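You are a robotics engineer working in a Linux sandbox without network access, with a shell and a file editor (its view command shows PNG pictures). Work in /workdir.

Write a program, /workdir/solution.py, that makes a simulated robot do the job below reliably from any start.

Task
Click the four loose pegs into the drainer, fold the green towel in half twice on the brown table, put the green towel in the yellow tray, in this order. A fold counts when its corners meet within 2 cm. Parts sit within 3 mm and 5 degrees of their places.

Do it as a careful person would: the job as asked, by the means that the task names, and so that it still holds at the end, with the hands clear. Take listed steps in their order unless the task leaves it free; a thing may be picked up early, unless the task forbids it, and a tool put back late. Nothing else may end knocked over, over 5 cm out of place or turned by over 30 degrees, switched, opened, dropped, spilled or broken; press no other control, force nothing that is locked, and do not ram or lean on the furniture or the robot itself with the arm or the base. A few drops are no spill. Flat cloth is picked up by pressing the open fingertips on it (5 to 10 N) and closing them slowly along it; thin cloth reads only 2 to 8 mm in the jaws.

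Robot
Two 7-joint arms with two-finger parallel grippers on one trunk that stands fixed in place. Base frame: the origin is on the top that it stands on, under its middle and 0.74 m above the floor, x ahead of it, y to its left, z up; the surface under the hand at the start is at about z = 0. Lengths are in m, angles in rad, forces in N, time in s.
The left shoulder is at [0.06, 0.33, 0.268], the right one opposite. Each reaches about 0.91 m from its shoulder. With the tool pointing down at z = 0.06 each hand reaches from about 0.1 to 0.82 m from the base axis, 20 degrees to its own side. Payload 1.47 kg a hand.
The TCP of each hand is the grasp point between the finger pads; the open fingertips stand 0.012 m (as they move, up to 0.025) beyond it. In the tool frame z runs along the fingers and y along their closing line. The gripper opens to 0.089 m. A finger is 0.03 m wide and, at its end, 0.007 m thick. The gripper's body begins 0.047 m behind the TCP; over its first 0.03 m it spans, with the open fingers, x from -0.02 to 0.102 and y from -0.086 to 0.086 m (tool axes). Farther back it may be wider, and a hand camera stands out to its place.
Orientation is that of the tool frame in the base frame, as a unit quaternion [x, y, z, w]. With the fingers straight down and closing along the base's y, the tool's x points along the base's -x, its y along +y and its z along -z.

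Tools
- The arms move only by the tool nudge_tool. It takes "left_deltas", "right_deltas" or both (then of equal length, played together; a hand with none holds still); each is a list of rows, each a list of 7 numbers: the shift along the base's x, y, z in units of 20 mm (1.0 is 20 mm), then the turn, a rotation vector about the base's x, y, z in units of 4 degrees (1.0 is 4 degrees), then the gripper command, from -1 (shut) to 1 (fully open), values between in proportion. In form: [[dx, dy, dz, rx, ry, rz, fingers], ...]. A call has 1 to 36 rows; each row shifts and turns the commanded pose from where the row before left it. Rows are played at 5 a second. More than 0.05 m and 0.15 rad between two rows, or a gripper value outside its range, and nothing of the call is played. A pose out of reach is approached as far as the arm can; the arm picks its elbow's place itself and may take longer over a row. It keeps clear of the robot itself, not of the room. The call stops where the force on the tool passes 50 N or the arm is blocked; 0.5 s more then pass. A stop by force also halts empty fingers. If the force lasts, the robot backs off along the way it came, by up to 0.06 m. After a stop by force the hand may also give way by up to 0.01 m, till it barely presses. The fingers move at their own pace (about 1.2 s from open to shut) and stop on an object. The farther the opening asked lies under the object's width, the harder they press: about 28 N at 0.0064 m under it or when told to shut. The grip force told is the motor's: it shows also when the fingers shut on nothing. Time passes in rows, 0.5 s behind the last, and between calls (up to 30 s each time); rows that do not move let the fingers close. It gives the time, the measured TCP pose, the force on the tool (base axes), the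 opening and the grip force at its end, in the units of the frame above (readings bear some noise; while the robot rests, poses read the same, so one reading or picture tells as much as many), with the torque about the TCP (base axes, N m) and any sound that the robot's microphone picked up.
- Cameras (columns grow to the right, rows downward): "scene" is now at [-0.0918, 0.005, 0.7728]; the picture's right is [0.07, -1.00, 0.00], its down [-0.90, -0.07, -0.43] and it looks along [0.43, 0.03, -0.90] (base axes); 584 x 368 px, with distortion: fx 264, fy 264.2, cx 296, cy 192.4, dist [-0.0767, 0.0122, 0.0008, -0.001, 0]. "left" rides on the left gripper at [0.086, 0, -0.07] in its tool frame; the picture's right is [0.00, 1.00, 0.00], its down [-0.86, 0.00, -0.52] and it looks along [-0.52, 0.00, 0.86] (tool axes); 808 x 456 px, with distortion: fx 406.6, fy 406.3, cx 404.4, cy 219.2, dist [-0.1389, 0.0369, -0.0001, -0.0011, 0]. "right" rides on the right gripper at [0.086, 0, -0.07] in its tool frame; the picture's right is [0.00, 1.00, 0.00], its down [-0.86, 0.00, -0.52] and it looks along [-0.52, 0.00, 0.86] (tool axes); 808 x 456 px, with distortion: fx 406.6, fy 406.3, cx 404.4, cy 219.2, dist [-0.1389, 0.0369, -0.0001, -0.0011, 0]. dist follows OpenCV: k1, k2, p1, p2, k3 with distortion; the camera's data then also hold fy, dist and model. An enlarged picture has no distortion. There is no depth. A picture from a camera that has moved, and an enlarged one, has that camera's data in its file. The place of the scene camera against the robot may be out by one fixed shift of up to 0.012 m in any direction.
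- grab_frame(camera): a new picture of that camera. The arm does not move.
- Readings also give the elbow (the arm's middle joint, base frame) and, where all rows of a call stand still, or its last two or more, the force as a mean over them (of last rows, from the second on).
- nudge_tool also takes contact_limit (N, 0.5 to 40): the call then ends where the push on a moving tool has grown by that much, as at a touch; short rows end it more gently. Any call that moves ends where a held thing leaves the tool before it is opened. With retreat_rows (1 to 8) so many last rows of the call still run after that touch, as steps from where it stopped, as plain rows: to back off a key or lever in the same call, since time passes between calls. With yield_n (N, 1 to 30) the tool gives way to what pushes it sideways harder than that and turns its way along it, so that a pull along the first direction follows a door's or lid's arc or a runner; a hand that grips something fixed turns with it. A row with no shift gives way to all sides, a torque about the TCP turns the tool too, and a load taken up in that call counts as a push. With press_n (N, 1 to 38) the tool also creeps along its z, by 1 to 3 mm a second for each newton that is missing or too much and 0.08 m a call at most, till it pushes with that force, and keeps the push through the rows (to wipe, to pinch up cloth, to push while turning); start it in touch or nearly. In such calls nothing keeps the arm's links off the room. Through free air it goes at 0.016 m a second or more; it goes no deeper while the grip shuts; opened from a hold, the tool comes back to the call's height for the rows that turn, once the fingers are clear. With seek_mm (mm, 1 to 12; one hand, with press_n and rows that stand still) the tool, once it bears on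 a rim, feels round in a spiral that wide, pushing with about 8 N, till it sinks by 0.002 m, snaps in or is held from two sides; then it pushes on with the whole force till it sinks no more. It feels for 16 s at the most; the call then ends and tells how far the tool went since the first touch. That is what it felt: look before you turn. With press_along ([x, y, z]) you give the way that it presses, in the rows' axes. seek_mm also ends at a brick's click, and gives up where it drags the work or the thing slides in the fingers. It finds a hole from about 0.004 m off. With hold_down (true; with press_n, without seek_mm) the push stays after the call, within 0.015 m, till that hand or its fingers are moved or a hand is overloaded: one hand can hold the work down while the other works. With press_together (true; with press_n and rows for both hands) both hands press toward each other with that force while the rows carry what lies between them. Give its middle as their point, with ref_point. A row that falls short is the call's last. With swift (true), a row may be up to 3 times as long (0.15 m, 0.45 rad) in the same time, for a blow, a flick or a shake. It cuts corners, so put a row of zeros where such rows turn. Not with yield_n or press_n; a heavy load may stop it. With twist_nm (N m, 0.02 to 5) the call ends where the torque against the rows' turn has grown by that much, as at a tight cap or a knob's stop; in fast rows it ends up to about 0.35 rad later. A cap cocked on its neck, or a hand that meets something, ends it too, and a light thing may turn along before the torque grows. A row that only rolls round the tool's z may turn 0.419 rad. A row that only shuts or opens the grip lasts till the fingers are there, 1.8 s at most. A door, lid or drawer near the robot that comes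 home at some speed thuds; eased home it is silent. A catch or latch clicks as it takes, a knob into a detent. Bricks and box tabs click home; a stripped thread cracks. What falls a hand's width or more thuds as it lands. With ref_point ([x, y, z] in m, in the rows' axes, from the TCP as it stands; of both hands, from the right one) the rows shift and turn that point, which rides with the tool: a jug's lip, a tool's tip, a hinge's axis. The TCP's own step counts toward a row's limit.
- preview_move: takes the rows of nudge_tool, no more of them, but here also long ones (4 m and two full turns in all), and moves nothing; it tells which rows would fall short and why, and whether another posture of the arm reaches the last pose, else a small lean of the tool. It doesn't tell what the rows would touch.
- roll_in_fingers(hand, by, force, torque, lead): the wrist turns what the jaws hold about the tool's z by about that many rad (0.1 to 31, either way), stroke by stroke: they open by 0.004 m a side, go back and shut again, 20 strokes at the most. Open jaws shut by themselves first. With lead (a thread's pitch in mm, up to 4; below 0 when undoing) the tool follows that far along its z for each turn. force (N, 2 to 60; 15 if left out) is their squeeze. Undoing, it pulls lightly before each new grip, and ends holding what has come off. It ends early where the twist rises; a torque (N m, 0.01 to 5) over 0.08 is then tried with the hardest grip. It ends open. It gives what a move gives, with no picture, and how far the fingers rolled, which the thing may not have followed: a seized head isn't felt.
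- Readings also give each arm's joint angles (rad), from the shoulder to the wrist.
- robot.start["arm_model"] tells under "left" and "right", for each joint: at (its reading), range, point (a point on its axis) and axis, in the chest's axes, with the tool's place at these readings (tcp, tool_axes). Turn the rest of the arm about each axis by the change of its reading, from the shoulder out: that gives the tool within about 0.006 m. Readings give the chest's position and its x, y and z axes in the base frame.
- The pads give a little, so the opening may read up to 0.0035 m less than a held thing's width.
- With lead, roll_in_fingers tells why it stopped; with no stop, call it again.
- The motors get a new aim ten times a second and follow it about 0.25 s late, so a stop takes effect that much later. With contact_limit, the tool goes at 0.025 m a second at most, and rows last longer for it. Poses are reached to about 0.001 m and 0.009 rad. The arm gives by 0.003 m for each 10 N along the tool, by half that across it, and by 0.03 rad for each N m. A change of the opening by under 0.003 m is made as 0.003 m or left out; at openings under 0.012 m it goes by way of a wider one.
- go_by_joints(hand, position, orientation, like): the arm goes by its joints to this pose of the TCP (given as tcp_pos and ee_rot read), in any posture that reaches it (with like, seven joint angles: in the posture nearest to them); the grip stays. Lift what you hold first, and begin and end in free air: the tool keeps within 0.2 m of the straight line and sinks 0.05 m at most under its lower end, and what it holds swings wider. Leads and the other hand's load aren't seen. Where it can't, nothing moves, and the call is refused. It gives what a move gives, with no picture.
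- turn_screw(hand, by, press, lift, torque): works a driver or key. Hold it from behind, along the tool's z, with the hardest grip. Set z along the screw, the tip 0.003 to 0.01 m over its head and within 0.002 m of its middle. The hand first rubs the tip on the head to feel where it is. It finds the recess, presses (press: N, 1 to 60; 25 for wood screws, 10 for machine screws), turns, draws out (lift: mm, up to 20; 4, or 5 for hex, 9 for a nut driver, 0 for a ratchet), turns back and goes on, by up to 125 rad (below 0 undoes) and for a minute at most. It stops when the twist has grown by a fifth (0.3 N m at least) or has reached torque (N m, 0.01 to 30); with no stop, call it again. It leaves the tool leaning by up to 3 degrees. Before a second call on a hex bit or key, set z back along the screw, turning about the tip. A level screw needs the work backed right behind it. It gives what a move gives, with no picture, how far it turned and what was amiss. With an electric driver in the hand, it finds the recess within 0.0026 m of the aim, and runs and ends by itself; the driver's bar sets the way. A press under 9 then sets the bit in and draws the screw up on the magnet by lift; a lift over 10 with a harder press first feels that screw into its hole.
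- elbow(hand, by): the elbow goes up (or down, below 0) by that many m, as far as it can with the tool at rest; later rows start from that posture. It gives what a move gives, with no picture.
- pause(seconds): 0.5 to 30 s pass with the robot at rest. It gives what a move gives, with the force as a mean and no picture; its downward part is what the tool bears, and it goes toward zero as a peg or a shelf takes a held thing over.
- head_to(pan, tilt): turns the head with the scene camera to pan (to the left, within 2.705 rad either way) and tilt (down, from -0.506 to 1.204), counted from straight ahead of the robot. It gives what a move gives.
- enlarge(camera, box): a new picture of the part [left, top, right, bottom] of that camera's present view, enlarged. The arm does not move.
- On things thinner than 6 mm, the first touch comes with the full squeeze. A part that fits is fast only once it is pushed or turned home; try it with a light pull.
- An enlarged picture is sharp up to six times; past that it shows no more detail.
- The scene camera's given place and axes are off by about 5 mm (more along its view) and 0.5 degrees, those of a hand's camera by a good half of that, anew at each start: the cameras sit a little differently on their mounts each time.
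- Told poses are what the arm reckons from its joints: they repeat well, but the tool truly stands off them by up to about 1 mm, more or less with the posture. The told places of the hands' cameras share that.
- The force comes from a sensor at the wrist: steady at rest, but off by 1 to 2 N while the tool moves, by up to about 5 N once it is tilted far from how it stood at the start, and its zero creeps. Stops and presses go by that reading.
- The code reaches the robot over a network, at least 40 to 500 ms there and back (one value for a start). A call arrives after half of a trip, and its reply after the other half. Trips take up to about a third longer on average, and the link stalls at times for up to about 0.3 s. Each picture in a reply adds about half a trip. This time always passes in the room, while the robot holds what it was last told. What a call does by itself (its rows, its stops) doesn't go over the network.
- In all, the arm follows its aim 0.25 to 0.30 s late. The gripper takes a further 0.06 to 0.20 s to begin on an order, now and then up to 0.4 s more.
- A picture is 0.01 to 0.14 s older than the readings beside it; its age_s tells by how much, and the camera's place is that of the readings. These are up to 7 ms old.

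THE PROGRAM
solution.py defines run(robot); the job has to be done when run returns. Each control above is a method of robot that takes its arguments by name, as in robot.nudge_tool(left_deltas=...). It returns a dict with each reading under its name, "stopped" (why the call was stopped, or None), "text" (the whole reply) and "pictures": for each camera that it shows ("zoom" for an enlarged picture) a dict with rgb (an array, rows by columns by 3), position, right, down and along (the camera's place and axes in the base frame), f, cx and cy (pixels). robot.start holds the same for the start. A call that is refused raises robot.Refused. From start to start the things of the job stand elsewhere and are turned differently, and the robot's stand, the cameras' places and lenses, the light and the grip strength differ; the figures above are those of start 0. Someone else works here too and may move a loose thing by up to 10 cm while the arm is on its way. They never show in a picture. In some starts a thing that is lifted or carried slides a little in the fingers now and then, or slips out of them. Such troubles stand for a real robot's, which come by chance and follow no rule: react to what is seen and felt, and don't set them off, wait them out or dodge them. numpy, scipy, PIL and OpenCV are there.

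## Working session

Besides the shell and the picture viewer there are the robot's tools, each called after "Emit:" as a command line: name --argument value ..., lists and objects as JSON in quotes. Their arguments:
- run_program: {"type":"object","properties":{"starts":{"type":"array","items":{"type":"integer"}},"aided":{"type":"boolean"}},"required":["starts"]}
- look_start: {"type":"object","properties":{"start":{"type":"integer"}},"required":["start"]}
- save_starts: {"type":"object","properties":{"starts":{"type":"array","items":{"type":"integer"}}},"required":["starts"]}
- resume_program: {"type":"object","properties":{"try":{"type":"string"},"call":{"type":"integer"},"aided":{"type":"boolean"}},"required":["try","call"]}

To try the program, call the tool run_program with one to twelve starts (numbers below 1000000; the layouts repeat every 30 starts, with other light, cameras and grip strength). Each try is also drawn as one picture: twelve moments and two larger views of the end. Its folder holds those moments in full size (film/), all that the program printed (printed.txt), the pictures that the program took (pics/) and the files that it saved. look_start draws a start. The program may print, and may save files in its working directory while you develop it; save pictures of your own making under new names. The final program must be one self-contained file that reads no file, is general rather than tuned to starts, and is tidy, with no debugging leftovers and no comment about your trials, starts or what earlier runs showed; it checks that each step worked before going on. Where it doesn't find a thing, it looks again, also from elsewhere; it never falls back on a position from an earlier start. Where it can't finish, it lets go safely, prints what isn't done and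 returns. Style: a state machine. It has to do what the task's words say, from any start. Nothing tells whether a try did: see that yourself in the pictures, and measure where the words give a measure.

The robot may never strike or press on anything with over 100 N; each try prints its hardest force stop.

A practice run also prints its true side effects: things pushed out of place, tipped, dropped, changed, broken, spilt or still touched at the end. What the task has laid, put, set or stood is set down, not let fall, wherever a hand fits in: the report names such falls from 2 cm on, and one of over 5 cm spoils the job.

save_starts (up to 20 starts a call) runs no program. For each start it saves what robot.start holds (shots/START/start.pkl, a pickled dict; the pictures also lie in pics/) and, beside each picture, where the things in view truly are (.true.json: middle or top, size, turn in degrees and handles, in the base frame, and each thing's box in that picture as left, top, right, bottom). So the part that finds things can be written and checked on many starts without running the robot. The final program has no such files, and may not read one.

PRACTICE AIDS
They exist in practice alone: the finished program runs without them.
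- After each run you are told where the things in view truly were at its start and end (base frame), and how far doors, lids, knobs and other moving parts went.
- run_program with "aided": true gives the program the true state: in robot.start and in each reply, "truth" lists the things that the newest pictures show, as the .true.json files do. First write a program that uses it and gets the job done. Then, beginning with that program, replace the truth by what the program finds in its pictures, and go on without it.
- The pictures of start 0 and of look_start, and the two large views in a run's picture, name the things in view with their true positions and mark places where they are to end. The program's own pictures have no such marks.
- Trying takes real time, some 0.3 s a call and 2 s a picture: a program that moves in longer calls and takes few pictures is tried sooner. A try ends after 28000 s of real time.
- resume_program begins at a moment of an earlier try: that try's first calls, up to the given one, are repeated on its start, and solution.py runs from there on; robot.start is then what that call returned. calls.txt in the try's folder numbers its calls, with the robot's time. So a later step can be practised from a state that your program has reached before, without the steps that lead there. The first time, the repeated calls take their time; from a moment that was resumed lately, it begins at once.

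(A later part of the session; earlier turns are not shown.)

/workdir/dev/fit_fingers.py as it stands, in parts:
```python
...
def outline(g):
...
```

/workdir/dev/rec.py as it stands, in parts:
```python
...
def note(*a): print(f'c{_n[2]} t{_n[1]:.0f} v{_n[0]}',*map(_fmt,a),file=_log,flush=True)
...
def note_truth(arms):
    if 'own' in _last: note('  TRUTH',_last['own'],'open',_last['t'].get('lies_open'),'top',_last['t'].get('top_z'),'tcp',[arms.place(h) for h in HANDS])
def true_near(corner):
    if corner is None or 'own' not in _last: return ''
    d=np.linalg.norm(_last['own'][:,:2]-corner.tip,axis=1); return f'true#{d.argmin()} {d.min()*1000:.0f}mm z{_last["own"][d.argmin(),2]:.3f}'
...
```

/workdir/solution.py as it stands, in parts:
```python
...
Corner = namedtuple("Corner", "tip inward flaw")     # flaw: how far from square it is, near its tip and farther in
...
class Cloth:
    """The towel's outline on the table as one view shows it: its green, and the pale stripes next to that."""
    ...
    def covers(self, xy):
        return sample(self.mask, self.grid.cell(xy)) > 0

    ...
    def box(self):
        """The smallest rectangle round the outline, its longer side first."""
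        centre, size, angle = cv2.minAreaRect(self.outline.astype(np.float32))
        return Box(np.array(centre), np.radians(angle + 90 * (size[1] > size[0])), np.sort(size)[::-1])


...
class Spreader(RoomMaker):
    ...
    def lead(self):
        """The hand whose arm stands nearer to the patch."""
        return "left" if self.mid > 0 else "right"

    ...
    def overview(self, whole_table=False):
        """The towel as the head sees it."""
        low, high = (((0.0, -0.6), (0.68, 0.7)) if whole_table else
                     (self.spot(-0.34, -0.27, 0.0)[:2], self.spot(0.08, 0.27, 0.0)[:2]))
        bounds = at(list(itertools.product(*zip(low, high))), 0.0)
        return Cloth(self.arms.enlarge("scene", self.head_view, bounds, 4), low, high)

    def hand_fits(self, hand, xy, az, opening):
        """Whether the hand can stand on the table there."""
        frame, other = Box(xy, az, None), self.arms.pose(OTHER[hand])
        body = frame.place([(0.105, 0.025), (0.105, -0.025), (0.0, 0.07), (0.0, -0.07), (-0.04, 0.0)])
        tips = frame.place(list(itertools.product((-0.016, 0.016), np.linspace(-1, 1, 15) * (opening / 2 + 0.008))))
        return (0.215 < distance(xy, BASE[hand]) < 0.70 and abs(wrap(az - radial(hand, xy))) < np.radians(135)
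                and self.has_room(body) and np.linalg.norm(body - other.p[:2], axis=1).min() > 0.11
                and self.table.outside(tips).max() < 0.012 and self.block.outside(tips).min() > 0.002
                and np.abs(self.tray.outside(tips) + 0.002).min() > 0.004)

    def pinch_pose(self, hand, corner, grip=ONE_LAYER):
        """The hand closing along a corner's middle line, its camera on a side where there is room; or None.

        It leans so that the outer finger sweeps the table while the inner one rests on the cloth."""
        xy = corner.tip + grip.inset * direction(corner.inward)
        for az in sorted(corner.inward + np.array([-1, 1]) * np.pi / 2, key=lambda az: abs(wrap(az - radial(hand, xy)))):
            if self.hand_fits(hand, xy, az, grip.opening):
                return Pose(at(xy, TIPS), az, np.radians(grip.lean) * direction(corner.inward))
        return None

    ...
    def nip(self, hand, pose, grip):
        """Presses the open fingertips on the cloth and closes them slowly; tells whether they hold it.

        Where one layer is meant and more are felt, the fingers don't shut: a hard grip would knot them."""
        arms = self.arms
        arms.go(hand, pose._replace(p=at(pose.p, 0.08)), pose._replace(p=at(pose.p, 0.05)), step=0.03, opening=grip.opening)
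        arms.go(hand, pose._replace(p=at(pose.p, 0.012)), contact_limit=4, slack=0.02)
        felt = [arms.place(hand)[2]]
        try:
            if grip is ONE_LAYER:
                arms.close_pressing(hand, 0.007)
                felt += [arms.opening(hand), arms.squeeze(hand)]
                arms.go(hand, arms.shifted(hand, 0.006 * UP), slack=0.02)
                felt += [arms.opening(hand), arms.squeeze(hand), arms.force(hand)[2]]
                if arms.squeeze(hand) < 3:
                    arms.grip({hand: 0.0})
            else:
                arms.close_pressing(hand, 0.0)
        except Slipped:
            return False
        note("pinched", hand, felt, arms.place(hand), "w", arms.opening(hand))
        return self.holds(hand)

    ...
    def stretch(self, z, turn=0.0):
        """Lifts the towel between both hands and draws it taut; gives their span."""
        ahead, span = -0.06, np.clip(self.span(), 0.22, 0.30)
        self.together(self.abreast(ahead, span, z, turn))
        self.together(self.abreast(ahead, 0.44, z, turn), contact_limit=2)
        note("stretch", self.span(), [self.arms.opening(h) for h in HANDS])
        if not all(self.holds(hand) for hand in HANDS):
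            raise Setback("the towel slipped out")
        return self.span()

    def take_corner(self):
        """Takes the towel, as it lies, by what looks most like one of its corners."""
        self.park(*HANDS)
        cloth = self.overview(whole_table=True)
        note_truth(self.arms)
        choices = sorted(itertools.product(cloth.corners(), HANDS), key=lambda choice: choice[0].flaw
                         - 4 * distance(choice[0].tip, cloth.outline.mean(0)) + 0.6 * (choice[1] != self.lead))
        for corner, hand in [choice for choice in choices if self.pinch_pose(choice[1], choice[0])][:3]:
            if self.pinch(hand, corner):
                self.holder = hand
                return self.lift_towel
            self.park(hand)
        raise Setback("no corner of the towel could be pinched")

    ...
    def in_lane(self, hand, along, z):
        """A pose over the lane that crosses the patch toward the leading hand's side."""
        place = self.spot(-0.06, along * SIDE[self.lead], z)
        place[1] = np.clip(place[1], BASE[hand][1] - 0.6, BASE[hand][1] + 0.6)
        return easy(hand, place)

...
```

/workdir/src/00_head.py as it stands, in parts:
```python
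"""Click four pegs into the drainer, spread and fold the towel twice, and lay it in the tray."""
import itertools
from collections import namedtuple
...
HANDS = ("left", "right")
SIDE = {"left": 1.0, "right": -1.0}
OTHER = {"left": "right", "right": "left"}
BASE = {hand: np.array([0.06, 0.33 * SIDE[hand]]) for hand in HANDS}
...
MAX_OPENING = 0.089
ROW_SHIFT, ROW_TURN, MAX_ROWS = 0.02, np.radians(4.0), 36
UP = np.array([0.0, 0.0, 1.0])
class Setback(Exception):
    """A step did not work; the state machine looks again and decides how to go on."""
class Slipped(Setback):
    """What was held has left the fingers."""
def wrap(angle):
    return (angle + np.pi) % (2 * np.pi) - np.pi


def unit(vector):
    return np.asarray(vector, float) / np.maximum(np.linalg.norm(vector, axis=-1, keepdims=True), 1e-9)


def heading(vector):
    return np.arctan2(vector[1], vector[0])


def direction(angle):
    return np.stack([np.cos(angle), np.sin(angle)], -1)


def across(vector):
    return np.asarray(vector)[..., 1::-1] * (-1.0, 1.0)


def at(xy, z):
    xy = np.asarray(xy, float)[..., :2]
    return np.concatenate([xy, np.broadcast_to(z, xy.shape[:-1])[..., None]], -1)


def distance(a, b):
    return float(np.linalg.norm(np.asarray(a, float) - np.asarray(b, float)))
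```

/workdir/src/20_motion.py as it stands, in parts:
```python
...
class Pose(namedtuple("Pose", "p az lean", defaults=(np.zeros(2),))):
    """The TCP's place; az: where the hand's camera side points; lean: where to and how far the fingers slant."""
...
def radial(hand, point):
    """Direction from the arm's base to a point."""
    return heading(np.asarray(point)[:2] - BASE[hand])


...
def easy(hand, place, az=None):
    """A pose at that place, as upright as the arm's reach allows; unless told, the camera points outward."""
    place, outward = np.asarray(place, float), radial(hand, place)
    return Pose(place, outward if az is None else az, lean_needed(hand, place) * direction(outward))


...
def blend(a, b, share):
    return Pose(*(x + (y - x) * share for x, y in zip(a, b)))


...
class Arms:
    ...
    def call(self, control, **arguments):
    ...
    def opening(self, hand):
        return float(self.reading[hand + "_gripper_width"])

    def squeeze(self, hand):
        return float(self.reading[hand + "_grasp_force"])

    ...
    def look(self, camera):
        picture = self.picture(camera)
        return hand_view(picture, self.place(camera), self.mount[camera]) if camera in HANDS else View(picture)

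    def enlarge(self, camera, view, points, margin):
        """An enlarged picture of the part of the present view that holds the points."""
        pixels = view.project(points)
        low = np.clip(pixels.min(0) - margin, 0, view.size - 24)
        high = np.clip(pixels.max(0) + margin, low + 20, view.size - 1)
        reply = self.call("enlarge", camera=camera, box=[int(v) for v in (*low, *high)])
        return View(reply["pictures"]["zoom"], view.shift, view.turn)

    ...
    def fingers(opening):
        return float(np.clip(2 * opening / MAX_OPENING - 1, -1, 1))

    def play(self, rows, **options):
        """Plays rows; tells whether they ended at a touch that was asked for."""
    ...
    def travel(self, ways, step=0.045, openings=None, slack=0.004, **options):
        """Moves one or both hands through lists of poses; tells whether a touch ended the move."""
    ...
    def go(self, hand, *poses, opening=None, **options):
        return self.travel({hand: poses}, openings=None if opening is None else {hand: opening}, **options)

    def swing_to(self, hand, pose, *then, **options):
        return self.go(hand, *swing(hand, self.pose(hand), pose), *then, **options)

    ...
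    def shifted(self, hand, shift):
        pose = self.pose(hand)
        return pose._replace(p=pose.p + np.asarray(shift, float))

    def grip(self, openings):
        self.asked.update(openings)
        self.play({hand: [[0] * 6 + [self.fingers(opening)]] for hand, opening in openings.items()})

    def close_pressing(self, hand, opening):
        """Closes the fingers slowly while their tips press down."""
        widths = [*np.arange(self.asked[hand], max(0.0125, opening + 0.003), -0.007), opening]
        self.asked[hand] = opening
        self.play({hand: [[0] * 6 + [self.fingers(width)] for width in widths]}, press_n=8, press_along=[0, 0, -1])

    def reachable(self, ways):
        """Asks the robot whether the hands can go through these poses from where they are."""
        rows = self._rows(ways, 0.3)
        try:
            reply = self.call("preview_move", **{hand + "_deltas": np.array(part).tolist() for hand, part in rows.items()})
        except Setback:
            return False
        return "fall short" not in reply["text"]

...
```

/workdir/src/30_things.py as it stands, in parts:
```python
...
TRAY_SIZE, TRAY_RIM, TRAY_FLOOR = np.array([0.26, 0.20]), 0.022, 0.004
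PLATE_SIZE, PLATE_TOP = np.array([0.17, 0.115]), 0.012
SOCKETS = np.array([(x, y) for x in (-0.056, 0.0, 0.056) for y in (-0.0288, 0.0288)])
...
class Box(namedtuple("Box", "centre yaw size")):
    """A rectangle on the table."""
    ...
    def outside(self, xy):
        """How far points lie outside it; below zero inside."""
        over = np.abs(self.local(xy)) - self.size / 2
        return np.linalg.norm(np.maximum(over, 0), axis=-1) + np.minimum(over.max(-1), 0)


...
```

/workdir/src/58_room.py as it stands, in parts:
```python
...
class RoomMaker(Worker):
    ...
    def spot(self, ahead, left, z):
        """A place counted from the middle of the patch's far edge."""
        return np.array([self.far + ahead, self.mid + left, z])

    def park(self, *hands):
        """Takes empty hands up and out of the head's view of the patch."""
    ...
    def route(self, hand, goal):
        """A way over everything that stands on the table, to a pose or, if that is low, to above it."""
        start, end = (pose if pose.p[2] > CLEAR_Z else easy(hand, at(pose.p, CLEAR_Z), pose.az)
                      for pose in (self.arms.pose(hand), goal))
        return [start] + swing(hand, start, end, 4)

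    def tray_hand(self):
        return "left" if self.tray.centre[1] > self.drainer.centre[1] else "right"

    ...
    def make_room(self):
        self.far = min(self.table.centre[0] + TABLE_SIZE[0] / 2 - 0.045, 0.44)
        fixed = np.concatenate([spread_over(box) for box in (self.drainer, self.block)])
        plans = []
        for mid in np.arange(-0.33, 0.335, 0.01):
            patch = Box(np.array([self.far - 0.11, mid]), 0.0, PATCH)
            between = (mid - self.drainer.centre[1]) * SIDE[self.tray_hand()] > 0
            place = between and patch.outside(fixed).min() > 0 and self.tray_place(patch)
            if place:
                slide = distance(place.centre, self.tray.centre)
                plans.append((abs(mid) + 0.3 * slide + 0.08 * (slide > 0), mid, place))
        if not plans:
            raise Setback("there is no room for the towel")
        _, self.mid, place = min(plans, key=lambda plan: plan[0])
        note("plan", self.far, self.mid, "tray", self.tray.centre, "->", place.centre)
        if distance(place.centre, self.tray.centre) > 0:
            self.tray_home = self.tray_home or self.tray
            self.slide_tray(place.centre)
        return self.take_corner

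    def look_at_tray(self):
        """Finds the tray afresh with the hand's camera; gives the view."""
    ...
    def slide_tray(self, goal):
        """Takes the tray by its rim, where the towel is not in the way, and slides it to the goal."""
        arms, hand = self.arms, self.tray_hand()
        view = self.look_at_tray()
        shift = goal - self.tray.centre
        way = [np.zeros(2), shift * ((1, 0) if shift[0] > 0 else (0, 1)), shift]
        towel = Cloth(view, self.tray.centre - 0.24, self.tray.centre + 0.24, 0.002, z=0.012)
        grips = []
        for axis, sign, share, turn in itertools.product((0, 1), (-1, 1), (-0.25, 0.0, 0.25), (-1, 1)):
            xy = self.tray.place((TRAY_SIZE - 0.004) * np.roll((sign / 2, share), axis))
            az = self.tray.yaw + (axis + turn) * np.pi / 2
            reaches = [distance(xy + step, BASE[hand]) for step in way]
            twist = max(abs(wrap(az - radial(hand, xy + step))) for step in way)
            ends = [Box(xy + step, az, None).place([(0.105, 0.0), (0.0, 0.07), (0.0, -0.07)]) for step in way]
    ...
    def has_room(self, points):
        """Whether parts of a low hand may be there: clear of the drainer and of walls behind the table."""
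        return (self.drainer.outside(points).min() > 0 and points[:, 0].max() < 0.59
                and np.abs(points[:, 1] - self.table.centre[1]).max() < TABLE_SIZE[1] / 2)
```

View /workdir/view/a.png

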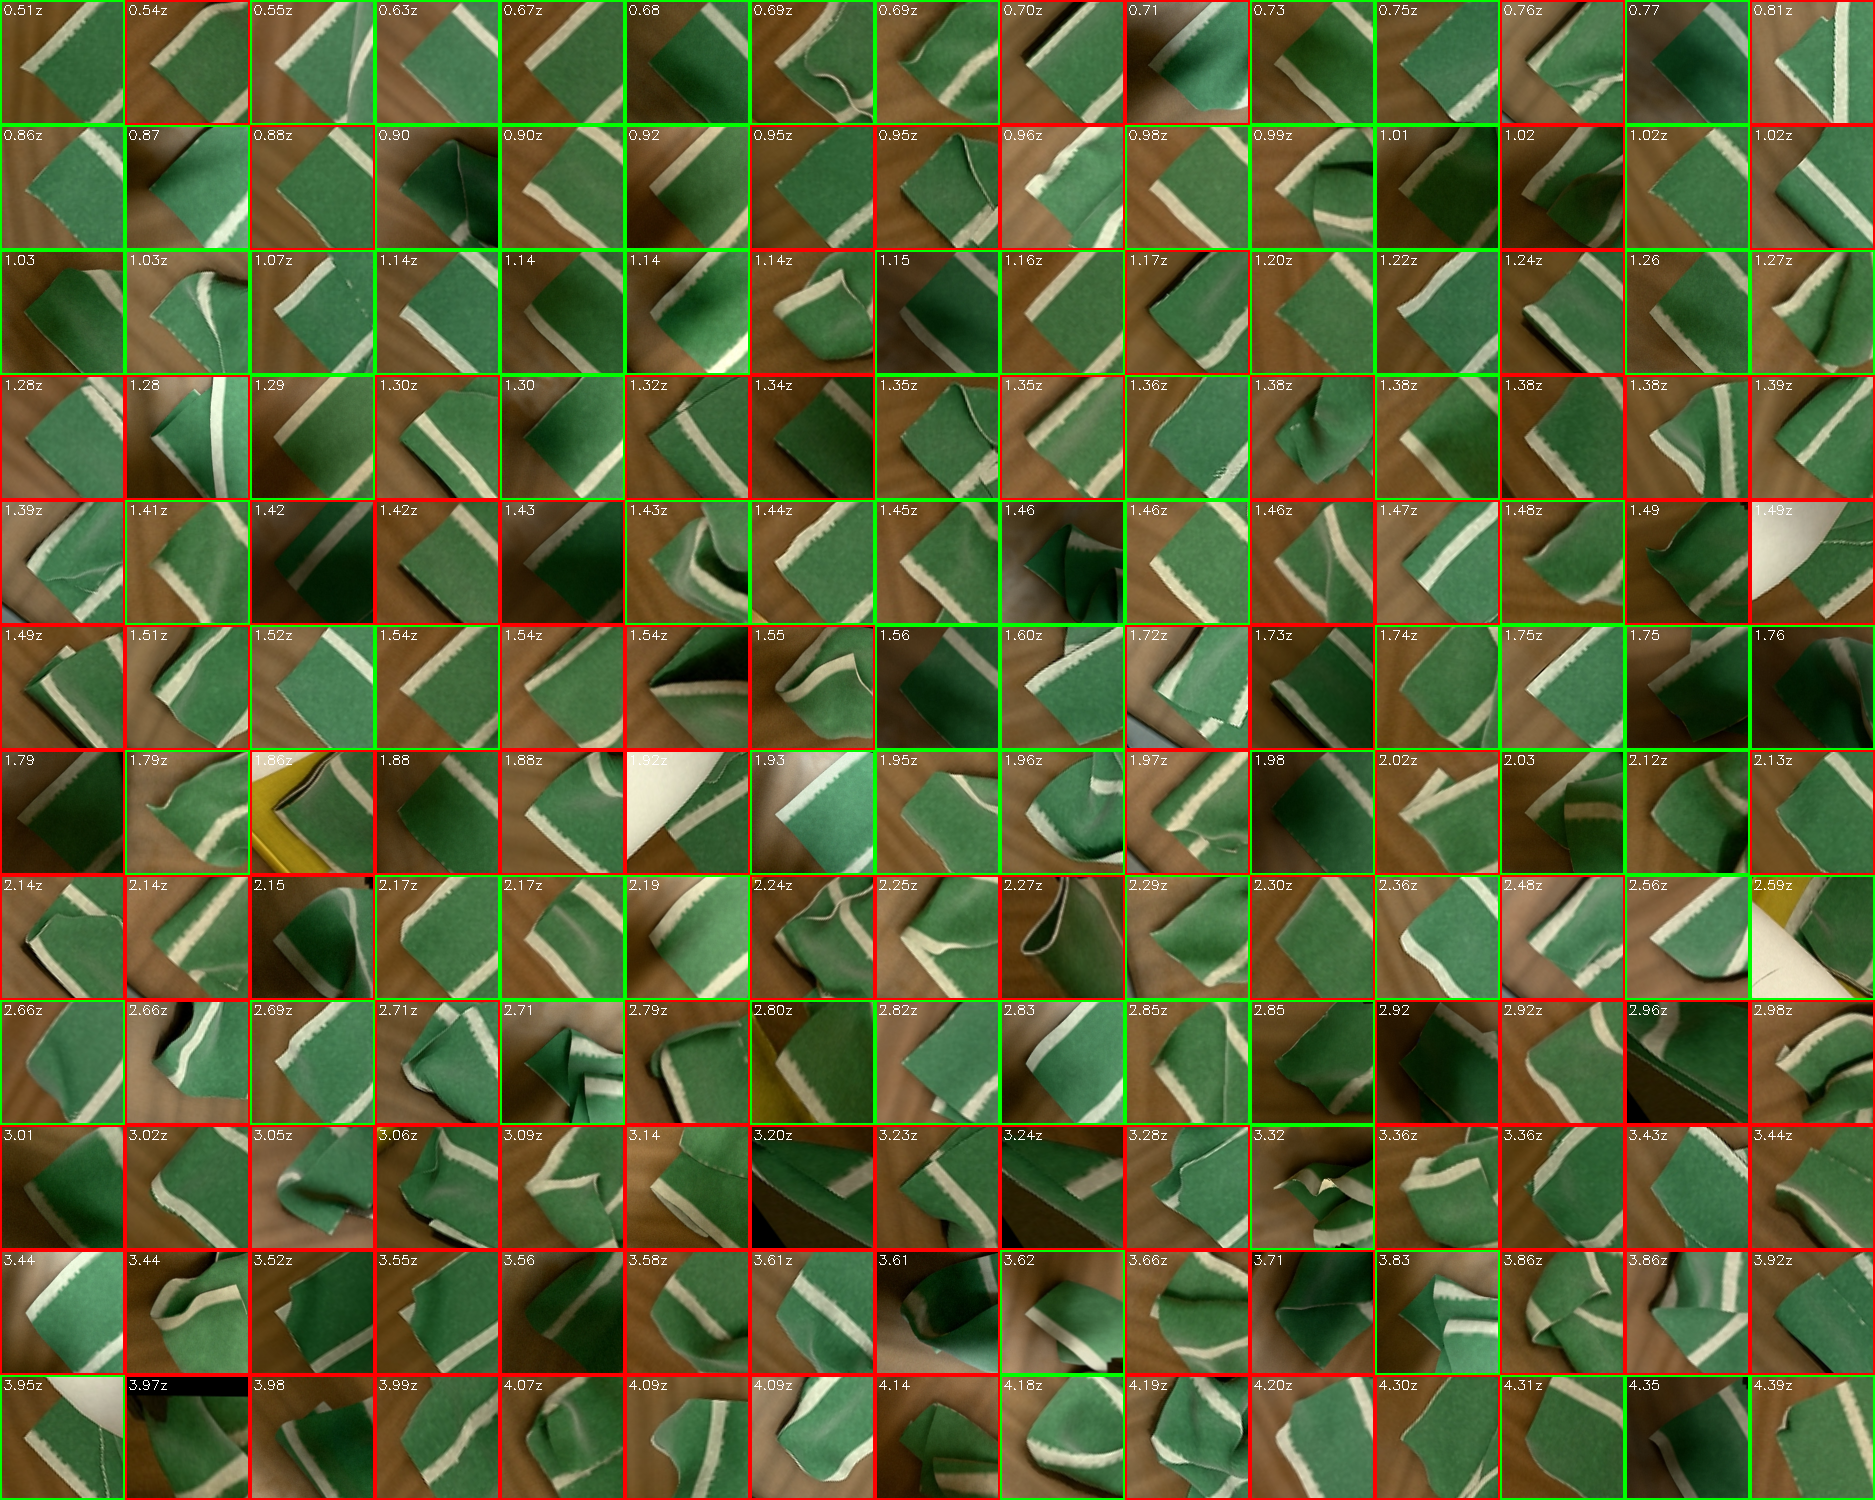

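```bash
cd /workdir; python - <<'E'
s=open('src/20_motion.py').read()
a=s.index('    def close_pressing'); b=s.index('    def reachable')
s=s[:a]+'''    def close_pressing(self, hand, opening, toward):
        """Closes the fingers slowly while their tips press down; the finger on the side toward stays where it is."""
        widths = [*np.arange(self.asked[hand], max(0.0125, opening + 0.003), -0.005), opening]
        self.asked[hand] = opening
        rows = [[*(toward * (wider - width) / 2 / ROW_SHIFT), 0, 0, 0, 0, self.fingers(width)]
                for wider, width in zip(widths[:1] + widths, widths)]
        self.play({hand: rows}, press_n=8, press_along=[0, 0, -1])

'''+s[b:]
open('src/20_motion.py','w').write(s)
s=open('src/30_things.py').read()
s=s.replace("PLATE_SIZE, PLATE_TOP = np.array([0.17, 0.115]), 0.012","PLATE_SIZE, PLATE_TOP, RACK_SIZE = np.array([0.17, 0.115]), 0.012, np.array([0.135, 0.08])")
open('src/30_things.py','w').write(s)
s=open('src/58_room.py').read()
s=s.replace("clear of the drainer and of walls","clear of the drainer's pegs and of walls").replace("return (self.drainer.outside(points).min() > 0 and","return (self.drainer._replace(size=RACK_SIZE).outside(points).min() > 0 and")
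s=s.replace("plans.append((abs(mid) + 0.3 * slide + 0.08 * (slide > 0), mid, place))","plans.append((abs(mid) + 0.3 * slide + 0.08 * (slide > 0) - 3 * min(patch.outside(fixed).min(), 0.02), mid, place))")
s=s.replace('''            self.tray_home = self.tray_home or self.tray
            self.slide_tray(place.centre)''','''            self.slide_tray(place.centre)''')
s=s.replace('''        view = self.look_at_tray()
        shift =''','''        view = self.look_at_tray()
        self.tray_home = self.tray_home or self.tray
        shift =''')
open('src/58_room.py','w').write(s)
E
cat > src/60_spread.py <<'E'
# ---------------------------------------------------------------- the job: spreading the towel
TOWEL = np.array([0.37, 0.26])
TIPS = 0.025                # the shut fingertips stand this far below the TCP
HOVER_Z, HANG_Z = 0.12, 0.475
Grip = namedtuple("Grip", "depth opening lean")     # depth: from the cloth's edge to the inner finger
ONE_LAYER, TWO_LAYERS, FOUR_LAYERS = Grip(0.027, 0.044, 2.3), Grip(0.032, 0.048, 5.0), Grip(0.04, 0.055, 9.0)
GENTLE = 0.007              # the opening that holds a bunch of layers without knotting them
CORNER_TURN = np.radians(45)


class Spreader(RoomMaker):
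    """The states that get the crumpled towel flat, by moving one hand after the other to its free corners."""

    def __init__(self, robot):
        super().__init__(robot)
        self.holder = None      # the hand that has held the towel for longer

    @property
    def lead(self):
        """The hand whose arm stands nearer to the patch."""
        return "left" if self.mid > 0 else "right"

    def abreast(self, ahead, span, z):
        """Both hands side by side; where there is room between them, they are turned as the towel's corners are."""
        turn = CORNER_TURN * np.clip((span - 0.22) / 0.06, 0, 1)
        ahead = min(ahead, 0.605 - 0.102 * np.cos(turn) - self.far)
        return {hand: easy(hand, self.spot(ahead, SIDE[hand] * span / 2, z), -SIDE[hand] * turn) for hand in HANDS}

    def together(self, *stages, **options):
        return self.arms.travel({hand: [stage[hand] for stage in stages] for hand in HANDS}, **options)

    def span(self):
        return distance(*(self.arms.place(hand) for hand in HANDS))

    def overview(self, whole_table=False):
        """The towel as the head sees it."""
        low, high = (((0.0, -0.6), (0.68, 0.7)) if whole_table else
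                     (self.spot(-0.26, -0.27, 0.0)[:2], self.spot(0.10, 0.27, 0.0)[:2]))
        bounds = at(list(itertools.product(*zip(low, high))), 0.0)
        return Cloth(self.arms.enlarge("scene", self.head_view, bounds, 4), low, high)

    def close_look(self, hand, near, reach=0.09):
        return Cloth(self.arms.look(hand), near - reach, near + reach, 0.001)

    # pinching
    def hand_fits(self, hand, xy, az, opening):
        """Whether the hand can stand on the table there."""
        frame, other = Box(xy, az, None), self.arms.pose(OTHER[hand])
        body = frame.place([(0.105, 0.025), (0.105, -0.025), (0.0, 0.07), (0.0, -0.07), (-0.04, 0.0)])
        tips = frame.place(list(itertools.product((-0.016, 0.016), np.linspace(-1, 1, 15) * (opening / 2 + 0.008))))
        return (0.215 < distance(xy, BASE[hand]) < 0.70 and abs(wrap(az - radial(hand, xy))) < np.radians(135)
                and self.has_room(body) and np.linalg.norm(body - other.p[:2], axis=1).min() > 0.11
                and self.table.outside(tips).max() < 0.015 and np.abs(self.tray.outside(tips) + 0.002).min() > 0.004
                and min(box.outside(tips).min() for box in (self.block, self.drainer)) > 0.002)

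    def pinch_pose(self, hand, corner, grip=ONE_LAYER):
        """The hand closing along a corner's middle line, its camera on a side where there is room; or None.

        It leans so that the outer finger sweeps the table while the inner one rests on the cloth."""
        xy = corner.tip + (grip.depth - grip.opening / 2) * direction(corner.inward)
        for az in sorted(corner.inward + np.array([-1, 1]) * np.pi / 2, key=lambda az: abs(wrap(az - radial(hand, xy)))):
            if self.hand_fits(hand, xy, az, grip.opening):
                return Pose(at(xy, TIPS), az, np.radians(grip.lean) * direction(corner.inward))
        return None

    def holds(self, hand):
        return self.arms.asked[hand] < 0.02 and self.arms.opening(hand) > 0.0012

    def firm_up(self, hand):
        """Shuts a gentle grip in which only a thin part of the towel lies."""
        if self.arms.asked[hand] == GENTLE and self.arms.opening(hand) < GENTLE + 0.001:
            self.arms.grip({hand: 0.0})

    def let_go(self, *hands):
        self.arms.grip({hand: 0.05 for hand in hands})

    def hover(self, hand, pose, opening):
        way = self.route(hand, pose) if distance(self.arms.place(hand)[:2], pose.p[:2]) > 0.05 else []
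        self.arms.go(hand, *way, pose._replace(p=at(pose.p, HOVER_Z)), opening=opening)

    def nip(self, hand, pose, grip, opening=0.0):
        """Presses the open fingertips on the cloth and closes them slowly; tells whether they hold it."""
        arms = self.arms
        arms.go(hand, *(pose._replace(p=at(pose.p, z)) for z in (0.08, 0.05)), step=0.03, opening=grip.opening)
        arms.go(hand, pose._replace(p=at(pose.p, 0.012)), contact_limit=4, slack=0.02)
        felt = [arms.place(hand)[2]]
        arms.close_pressing(hand, opening, unit(pose.lean))
        felt += [arms.opening(hand), arms.squeeze(hand)]
        self.firm_up(hand)
        for rise in (0.03, 0.04):
            if arms.asked[hand] == GENTLE:
                with contextlib.suppress(Slipped):
                    arms.go(hand, arms.shifted(hand, rise * UP), step=0.02, slack=0.02)
                felt += [arms.opening(hand)]
                self.firm_up(hand)
        note("pinched", hand, felt, arms.place(hand), "w", arms.opening(hand))
        return self.holds(hand)

    def pinch(self, hand, corner, opening=GENTLE):
        """Pinches a corner of the towel after a close look at it; gives the corner as seen, or None."""
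        for _ in range(3):
            pose = self.pinch_pose(hand, corner)
            if pose is None:
                break
            self.hover(hand, pose, ONE_LAYER.opening)
            near = [c for c in self.close_look(hand, corner.tip).corners()
                    if distance(c.tip, corner.tip) < 0.045 and abs(wrap(c.inward - corner.inward)) < 1.0]
            corner = min(near, key=lambda c: distance(c.tip, corner.tip) + 0.003 * c.flaw, default=None)
            note("corner", hand, corner and tuple(corner), true_near(corner))
            pose = corner and self.pinch_pose(hand, corner)
            if pose is None:
                break
            with contextlib.suppress(Slipped):
                if self.nip(hand, pose, ONE_LAYER, opening):
                    return corner
            self.let_go(hand)
        return None

    def check_holds(self, *hands):
        for hand in hands:
            self.firm_up(hand)
            if not self.holds(hand):
                raise Slipped("the towel slipped out")

    # states
    def take_corner(self):
        """Takes the towel, as it lies, by what looks most like one of its corners."""
        self.park(*HANDS)
        cloth = self.overview(whole_table=True)
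        note_truth(self.arms)
        choices = sorted(itertools.product(cloth.corners(), HANDS), key=lambda choice: 0.08 * choice[0].flaw
                         - 4 * distance(choice[0].tip, cloth.outline.mean(0)) + 0.6 * (choice[1] != self.lead))
        for corner, hand in [choice for choice in choices if self.pinch_pose(choice[1], choice[0])][:3]:
            if self.pinch(hand, corner):
                self.holder = hand
                return self.lift_towel
            self.park(hand)
        raise Setback("no corner of the towel could be pinched")

    def in_lane(self, hand, along, z):
        """A pose over the lane that crosses the patch toward the leading hand's side."""
        place = self.spot(-0.06, along * SIDE[self.lead], z)
        place[1] = np.clip(place[1], BASE[hand][1] - 0.6, BASE[hand][1] + 0.6)
        return easy(hand, place)

    def lift_towel(self):
        arms, hand = self.arms, self.holder
        start, end = arms.pose(hand), self.in_lane(hand, -0.17, 0.42)
        arms.go(hand, easy(hand, at(start.p + (end.p - start.p) / 3, 0.38), start.az), step=0.025)
        self.check_holds(hand)
        return self.take_tail if hand == self.lead else self.lay_out

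    def lay_out(self):
        """Lays the towel down at full length, where the leading hand can take it."""
        arms, hand = self.arms, self.holder
        arms.swing_to(hand, self.in_lane(hand, -0.19, 0.44), step=0.03)
        arms.go(hand, *(self.in_lane(hand, *point) for point in ((-0.09, 0.31), (0.18, 0.11), (0.19, 0.06))), step=0.03)
        self.let_go(hand)
        return self.take_corner

    def take_tail(self):
        """The hanging towel ends in one of its corners: trails that on to the table and pinches it."""
        arms, holder, picker = self.arms, self.lead, OTHER[self.lead]
        arms.swing_to(holder, self.in_lane(holder, -0.19, HANG_Z), step=0.03)
        arms.go(holder, self.in_lane(holder, 0.08, 0.33), self.in_lane(holder, 0.23, 0.21), step=0.03)
        self.check_holds(holder)
        tails = [c for c in self.overview().corners() if self.pinch_pose(picker, c)]
        note_truth(arms)
        tail = min(tails, key=lambda c: SIDE[holder] * c.tip[1] + 0.006 * c.flaw, default=None)
        if not (tail and self.pinch(picker, tail)):
            raise Setback("the towel's tail could not be pinched")
        return self.open_up

    def stretch(self):
        """Lifts the towel between both hands and draws it taut; gives their span."""
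        self.together(self.abreast(-0.06, np.clip(self.span(), 0.18, 0.28), 0.33))
        self.together(self.abreast(-0.06, 0.44, 0.33), contact_limit=2)
        note("stretch", self.span(), [self.arms.opening(h) for h in HANDS])
        self.check_holds(*HANDS)
        return self.span()

    def far_edge(self, cloth):
        """The corners, by hand, of a whole long edge that lies straight at the patch's far side; or None."""
        found = {hand: [c for c in cloth.corners() if abs(wrap(c.inward + SIDE[hand] * 0.75 * np.pi)) < 0.6
                        and c.tip[0] > self.far - 0.09] for hand in HANDS}
        for left, right in itertools.product(*found.values()):
            line, ahead = np.linspace(left.tip, right.tip, 30)[3:-3], -across(unit(left.tip - right.tip))
            if (abs(distance(left.tip, right.tip) - TOWEL[0] + 0.007) < 0.022
                    and cloth.covers(line - 0.015 * ahead).all() and not cloth.covers(line + 0.02 * ahead).any()):
                return {"left": left, "right": right}
        return None

    def open_up(self):
        """Trails the taut towel's lower part on to the patch; unless it is open then, one hand moves to a free corner."""
        span = self.stretch() - 0.01
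        hang = np.interp(span, (0.21, 0.30, 0.39), (0.35, 0.24, 0.225))
        self.together(self.abreast(-0.03, span, hang + 0.07), self.abreast(0.09, span, hang + 0.045), step=0.03)
        self.together(*(self.abreast(ahead, span, z) for ahead, z in
                        ((-0.03, hang - 0.015), (-0.17, hang - 0.115), (-0.17, 0.11))), step=0.025)
        self.check_holds(*HANDS)
        cloth = self.overview()
        note_truth(self.arms)
        note("ears", [tuple(c) for c in cloth.corners() if c.tip[0] > self.far - 0.09])
        if self.far_edge(cloth):
            self.together(self.abreast(-0.18, span, 0.06), step=0.025)
            self.let_go(*HANDS)
            return self.take_edge
        ears = [c for c in cloth.corners() if abs(wrap(c.inward - np.pi)) < 1.2 and c.tip[0] > self.far - 0.085]
        for ear in sorted(ears, key=lambda c: 0.012 * c.flaw - c.tip[0]):
            picker = self.holder if span < 0.385 else "left" if ear.tip[1] > self.mid else "right"
            if self.pinch_pose(picker, ear):
                self.let_go(picker)
                self.holder = OTHER[picker]
                if self.pinch(picker, ear):
                    return self.open_up
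                break
        raise Setback("no free corner of the towel could be pinched")
E
cat > src/65_fold.py <<'E'
# ---------------------------------------------------------------- the job: folding the towel
class Folder(Spreader):
    """The states that fold the towel twice and lay it in the tray."""

    def take_edge(self):
        self.park(*HANDS)
        cloth = self.overview()
        note_truth(self.arms)
        note("flat", tuple(cloth.box()), cloth.area, [tuple(c) for c in cloth.corners()])
        corners = self.far_edge(cloth)
        if not corners:
            raise Setback("the towel's far edge does not lie free")
        if not all(self.pinch(hand, corners[hand], 0.0) for hand in HANDS):
            raise Setback("a far corner of the towel could not be pinched")
        return self.fold_once

    def lying_corner(self, hand):
        """The corner of the towel's lower half on that hand's side."""
        near, inward = self.spot(0.0, SIDE[hand] * TOWEL[0] / 2, 0.0)[:2], -SIDE[hand] * 0.75 * np.pi
        found = [c for c in self.close_look(hand, near).corners()
                 if abs(wrap(c.inward - inward)) < 0.6 and distance(c.tip, near) < 0.07]
        if not found:
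            raise Setback("a corner of the towel's lower half does not lie free")
        return min(found, key=lambda c: c.tip @ direction(inward))

    def fold_once(self):
        """Hangs the towel from one long edge, lays its lower half and brings the held corners on to the lying ones."""
        arms, span = self.arms, self.span() - 0.004
        self.together(self.abreast(-0.04, span, 0.16), self.abreast(-0.04, span, 0.31), self.abreast(0.09, span, 0.28),
                      step=0.03)
        peering = {hand: pose._replace(lean=np.radians(15) * direction(pose.az))
                   for hand, pose in self.abreast(-0.09, span, 0.11).items()}
        self.together(*(self.abreast(ahead, span, z) for ahead, z in ((-0.01, 0.225), (-0.135, 0.165), (-0.125, 0.135))),
                      peering, step=0.02)
        self.check_holds(*HANDS)
        left, right = (self.lying_corner(hand) for hand in HANDS)
        note_truth(arms)
        note("tips", tuple(left), tuple(right), span)
        ahead = -across(unit(left.tip - right.tip))
        middle = (left.tip + right.tip) / 2 - (ONE_LAYER.depth * np.cos(CORNER_TURN) - 0.001) * ahead
        self.together(*({hand: easy(hand, at(middle + SIDE[hand] * span / 2 * across(ahead) - short * ahead, z),
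                                    heading(ahead) - SIDE[hand] * CORNER_TURN) for hand in HANDS}
                        for short, z in ((0.02, 0.06), (0.003, 0.042), (0.0, 0.033))), step=0.01, slack=0.002)
        arms.look("left")
        note_truth(arms)
        self.let_go(*HANDS)
        return self.fold_twice

    def look_down(self, hand, near, az):
        """The towel round a place, seen from above it."""
        self.arms.go(hand, *self.route(hand, easy(hand, at(near + 0.015 * direction(az), 0.2), az)), opening=MAX_OPENING)
        return self.close_look(hand, near, 0.13)

    def strip_end(self, hand, near, inward):
        """The middle of the folded towel's end, from close by."""
        frame = Box(near, inward, None)
        local = frame.local(self.look_down(hand, near, np.arctan(np.tan(inward + np.pi / 2))).outline)
        sides = local[(local[:, 0] > 0.02) & (local[:, 0] < 0.06), 1]
        if len(sides) < 20:
            raise Setback("the folded towel is no longer where it was")
        middle = (sides.max() + sides.min()) / 2
        end = local[(np.abs(local[:, 1] - middle) < 0.045) & (local[:, 0] < 0.04)]
        slope, offset = np.polyfit(end[:, 1] - middle, end[:, 0], 1)
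        note("end", frame.place((offset, middle)), slope, "width", np.ptp(sides))
        return Corner(frame.place((offset, middle)), inward - np.arctan(slope), 0.0)

    def fold_twice(self):
        arms, hand = self.arms, self.lead
        self.park(*HANDS)
        cloth = self.overview()
        strip = cloth.box()
        note_truth(arms)
        note("strip", tuple(strip), cloth.area)
        along = direction(strip.yaw) * np.sign(direction(strip.yaw)[1]) * SIDE[self.tray_hand()]
        goal = self.strip_end(hand, strip.centre + strip.size[0] / 2 * along, heading(-along))
        end = self.strip_end(hand, strip.centre - strip.size[0] / 2 * along, heading(along))
        start = self.pinch_pose(hand, end, TWO_LAYERS)
        if not (start and self.nip(hand, start, TWO_LAYERS)):
            raise Setback("the folded towel's end could not be pinched")
        start = Pose(at(end.tip + TWO_LAYERS.depth * direction(end.inward), TIPS + 0.002), start.az)
        finish = Pose(at(goal.tip + TWO_LAYERS.depth * direction(goal.inward), 0.037),
                      start.az + wrap(goal.inward + np.pi - end.inward))
        rise, angles = 0.4 * distance(start.p, finish.p), np.linspace(0, np.pi, 11)[1:]
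        arc = [blend(start, finish, (1 - np.cos(angle)) / 2) for angle in angles]
        arms.go(hand, *(pose._replace(p=pose.p + rise * np.sin(angle) * UP) for pose, angle in zip(arc, angles)), step=0.015)
        arms.look(hand)
        note_truth(arms)
        self.let_go(hand)
        return self.carry

    def carry(self):
        """Takes the folded towel by its four corners and trails it into the tray."""
        arms, hand = self.arms, self.tray_hand()
        self.park(*HANDS)
        cloth = self.overview()
        packet = cloth.box()
        note_truth(arms)
        note("folded", tuple(packet), cloth.area)
        along = direction(packet.yaw) * np.sign(direction(packet.yaw)[1]) * SIDE[hand]
        ahead = -SIDE[hand] * across(along)
        near, inward = packet.centre + packet.size @ (along, ahead) / 2, heading(-along - ahead)
        corner = min(self.look_down(hand, near, heading(ahead)).corners(), key=lambda c: distance(c.tip, near))
        corner = corner._replace(inward=inward)
        note("stack", tuple(corner))
        pose = self.pinch_pose(hand, corner, FOUR_LAYERS)
        if not (pose and self.nip(hand, pose, FOUR_LAYERS)):
            raise Setback("the folded towel could not be pinched")
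        held = corner.tip + FOUR_LAYERS.depth * direction(inward)
        trail = unit(packet.centre - held)
        arms.go(hand, *(easy(hand, at(held + run * trail, z), pose.az) for run, z in
                        ((0.01, 0.09), (0.06, 0.17), (0.10, 0.28))), step=0.02)
        self.overview()
        note_truth(arms)
        ways = []
        for yaw in (self.tray.yaw, self.tray.yaw + np.pi):
            goal = Box(self.tray.centre, yaw, None)
            ways.append([easy(hand, at(goal.place(packet.local(held + run * trail)), z), pose.az + yaw - packet.yaw)
                         for run, z in ((0.215, 0.28), (0.215, 0.245), (0.125, 0.195), (0.025, 0.09), (0.0, 0.045))])
        way = min(ways, key=lambda way: max(abs(wrap(pose.az - radial(hand, pose.p))) for pose in way))
        arms.swing_to(hand, way[0], step=0.02)
        arms.go(hand, *way[1:], step=0.015)
        arms.look("scene")
        note_truth(arms)
        self.let_go(hand)
        self.park(hand)
        arms.enlarge("scene", self.head_view, at(self.tray.place([(.15, .12), (-.15, .12), (.15, -.12), (-.15, -.12)]), 0.0), 4)
        note_truth(arms)
        return self.tidy_up

    def tidy_up(self):
        if self.tray_home:
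            self.slide_tray(self.tray_home.centre)
        self.park(*HANDS)
        return None
E
sed -i 's/^import itertools/import contextlib\nimport itertools/' src/00_head.py
cat > dev/x_cloth.py <<'E'
import time as _tm, traceback, base64; _t0=_tm.time()
RESUME=None
def _plain(v): return ('Box',tuple(v)) if isinstance(v,Box) else v
class Dev(Job,Folder):
    n=0
    def pegs_done(self): return self.make_room
    def put_down(self):
        for h in HANDS: self.firm_up(h)
        held=[h for h in HANDS if self.holds(h)]
        if len(held)==2: self.together(self.abreast(-.04,min(self.span(),.3),.25),self.abreast(-.15,min(self.span(),.3),.07),step=.03)
        elif held:
            self.holder=held[0]; self.let_go(OTHER[held[0]]); self.park(OTHER[held[0]]); return self.lift_towel
        self.let_go(*HANDS); return self.take_corner
    def dump(self,state):
        d={k:_plain(v) for k,v in self.__dict__.items() if k not in('arms','head_view')}
        with open('states.pkl','ab') as f: _pk.dump(dict(call=_n[2],state=state.__name__,job=d,mount=self.arms.mount,asked=dict(self.arms.asked)),f)
    def restore(self):
        s=_pk.loads(base64.b64decode(RESUME)); _n[2]=s['call']
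        self.__dict__.update({k:Box(*v[1]) if isinstance(v,tuple) and v[0]=='Box' else v for k,v in s['job'].items()})
        self.arms.mount,self.arms.asked=s['mount'],s['asked']; self.n=0
        self.arms.call('pause',seconds=.5); self.head_view=self.arms.look('scene'); return getattr(self,s['state'])
    def go_on(self,state):
        t0=_n[1]
        while state:
            note('state',state.__name__,int(_tm.time()-_t0)); self.dump(state)
            try: state=state()
            except Setback as s:
                note('SETBACK',s); self.arms.look('scene'); note_truth(self.arms); self.n+=1
                if self.n>2 or self.far is None or state.__name__ in('make_room','carry','tidy_up','fold_twice') or 'limit' in str(s) or 'blocked' in str(s): return
                state=self.put_down
            except Exception: note(traceback.format_exc()); return
            if _n[1]-t0>LIMIT and state and state.__name__ not in('fold_once','fold_twice','carry','take_edge','tidy_up'): return
    def survey(self):
        nxt=super().survey()
        return self.make_room if self.table.centre[0]>.25 and SKIP_FLIPPED_PEGS else nxt
SKIP_FLIPPED_PEGS=True; LIMIT=450
def run(robot):
    j=Dev(robot); j.go_on(j.restore() if RESUME else j.begin)
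E
cat > dev/res.py <<'E'
# res.py RUN_startS STATE [k] : appends the job's state at the k-th entry of STATE to solution.py; prints the call to resume from
import sys,pickle,base64
S=[]
with open(f'/workdir/runs/{sys.argv[1]}/states.pkl','rb') as f:
    while True:
        try: S.append(pickle.load(f))
        except EOFError: break
s=[s for s in S if s['state']==sys.argv[2]][int(sys.argv[3]) if len(sys.argv)>3 else -1]
open('/workdir/solution.py','a').write(f'\nRESUME={base64.b64encode(pickle.dumps(s))!r}\n'); print('call',s['call'])
E
python dev/build.py dev/rec.py dev/x_cloth.py; cat dev/mock2.py; cat dev/t_plan.py
```

```text
# dry run of the cloth states on a kinematic mock with a synthetic top-down picture per state
import sys,os,pickle,runpy,numpy as np,cv2
sys.argv=[sys.argv[0],sys.argv[1] if len(sys.argv)>1 else '20']
src=open('/workdir/dev/mock.py').read().split("runpy.run_path")[0]; exec(src)
from layouts import layouts,boxes
ns=runpy.run_path('/workdir/solution.py'); ns=ns['run'].__globals__
rb=Robot(); j=(ns.get('Dev') or ns['Job'])(rb); j.table,j.tray,j.drainer,j.block=boxes(ns,layouts()[S]); j.far,j.mid=.44,-.08
j.tray_home=j.tray; j.tray=j.tray._replace(centre=j.tray.centre+(.015,-.045))
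shape={}
def pic():
    im=np.full((1400,1400,3),(170,115,70),np.uint8); v=dict(rgb=im,position=[.3,0,1.],right=[0,-1,0],down=[-1,0,0],along=[0,0,-1],f=1000.,cx=700,cy=700)
    V=ns['View'](v); q=np.array([(1,1),(1,-1),(-1,-1),(-1,1)])/2
    cv2.fillPoly(im,[V.project(ns['at'](j.tray.place(j.tray.size*q),.022)).astype(np.int32)],(200,180,20))
    b=shape['b']; cv2.fillPoly(im,[V.project(ns['at'](b.place(b.size*q),0.)).astype(np.int32)],(50,130,70)); return ns['View'](v)
j.arms.look=lambda c:pic(); j.arms.enlarge=lambda *a:pic()
def B(x,y,a,w,h): return ns['Box'](np.array([j.far+x,j.mid+y]),a,np.array([w,h]))
flat=B(-.11,0,0,.22,.37); strip=B(-.067,0,0,.135,.37); packet=B(-.067,-.0925,0,.135,.185)
for name,b in [('take_corner',B(-.15,0,.3,.2,.1)),('lift_towel',flat),('lay_out',flat),('take_corner',B(-.15,0,.3,.2,.1)),('take_tail',B(-.06,-.05,.78,.12,.12)),('open_up',flat),('take_ear',B(-.1,.05,.78,.14,.14)),('lay_flat',flat),('take_edge',flat),('fold_once',flat),('fold_twice',strip),('carry',packet),('tidy_up',j.tray._replace(size=np.array([.185,.135])))]+[(n,flat) for n in os.environ.get('MORE','').split()]:
    shape['b']=b
    if not hasattr(j,name): print(name,'missing'); continue
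    try: r=getattr(j,name)(); print(name,'->',r and r.__name__)
    except ns['Setback'] as e: print(name,'SETBACK',e)
from layouts import *; from mont import *
import time
ns=load_src(); ns['note']=lambda *a:None; L=layouts(); ims=[];lab=[]
class R: start={'left_grasp_force':0,'right_grasp_force':0,'left_gripper_width':0,'right_gripper_width':0}
for s,l in L.items():
    w=ns['Folder'](R()); w.table,w.tray,w.drainer,w.block=boxes(ns,l); goal=[]; w.slide_tray=goal.append; im,px=draw(ns,l,220); t=time.time()
    try: w.make_room()
    except ns['Setback'] as e: print(s,e); continue
    q=np.array([(1,1),(1,-1),(-1,-1),(-1,1)])/2
    for b in [ns['Box'](np.array([w.far-.11,w.mid]),0.,ns['PATCH'])]+[w.tray._replace(centre=g) for g in goal]: cv2.polylines(im,[np.array([px(p) for p in b.place(b.size*q)])],True,(0,0,0),1)
    ims.append(im); lab.append(f'{s} mid {w.mid:.2f} {time.time()-t:.1f}s')
cv2.imwrite('/workdir/view/a.png',mont(ims,5,lab))
```

```bash
cd /workdir; sed -i "s/('open_up',flat),('take_ear',B(-.1,.05,.78,.14,.14)),('lay_flat',flat)/('open_up',B(-.1,.05,.78,.14,.14)),('open_up',flat)/" dev/mock2.py; cd /tmp && python /workdir/dev/mock2.py 2>&1 | tail -20; cd /workdir/dev; python t_plan.py
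```

```text
take_corner -> lift_towel
lift_towel -> take_tail
lay_out -> take_corner
take_corner -> lift_towel
take_tail -> open_up
open_up -> open_up
open_up -> take_edge
take_edge -> fold_once
fold_once -> fold_twice
fold_twice -> carry
carry -> tidy_up
tidy_up -> None
```

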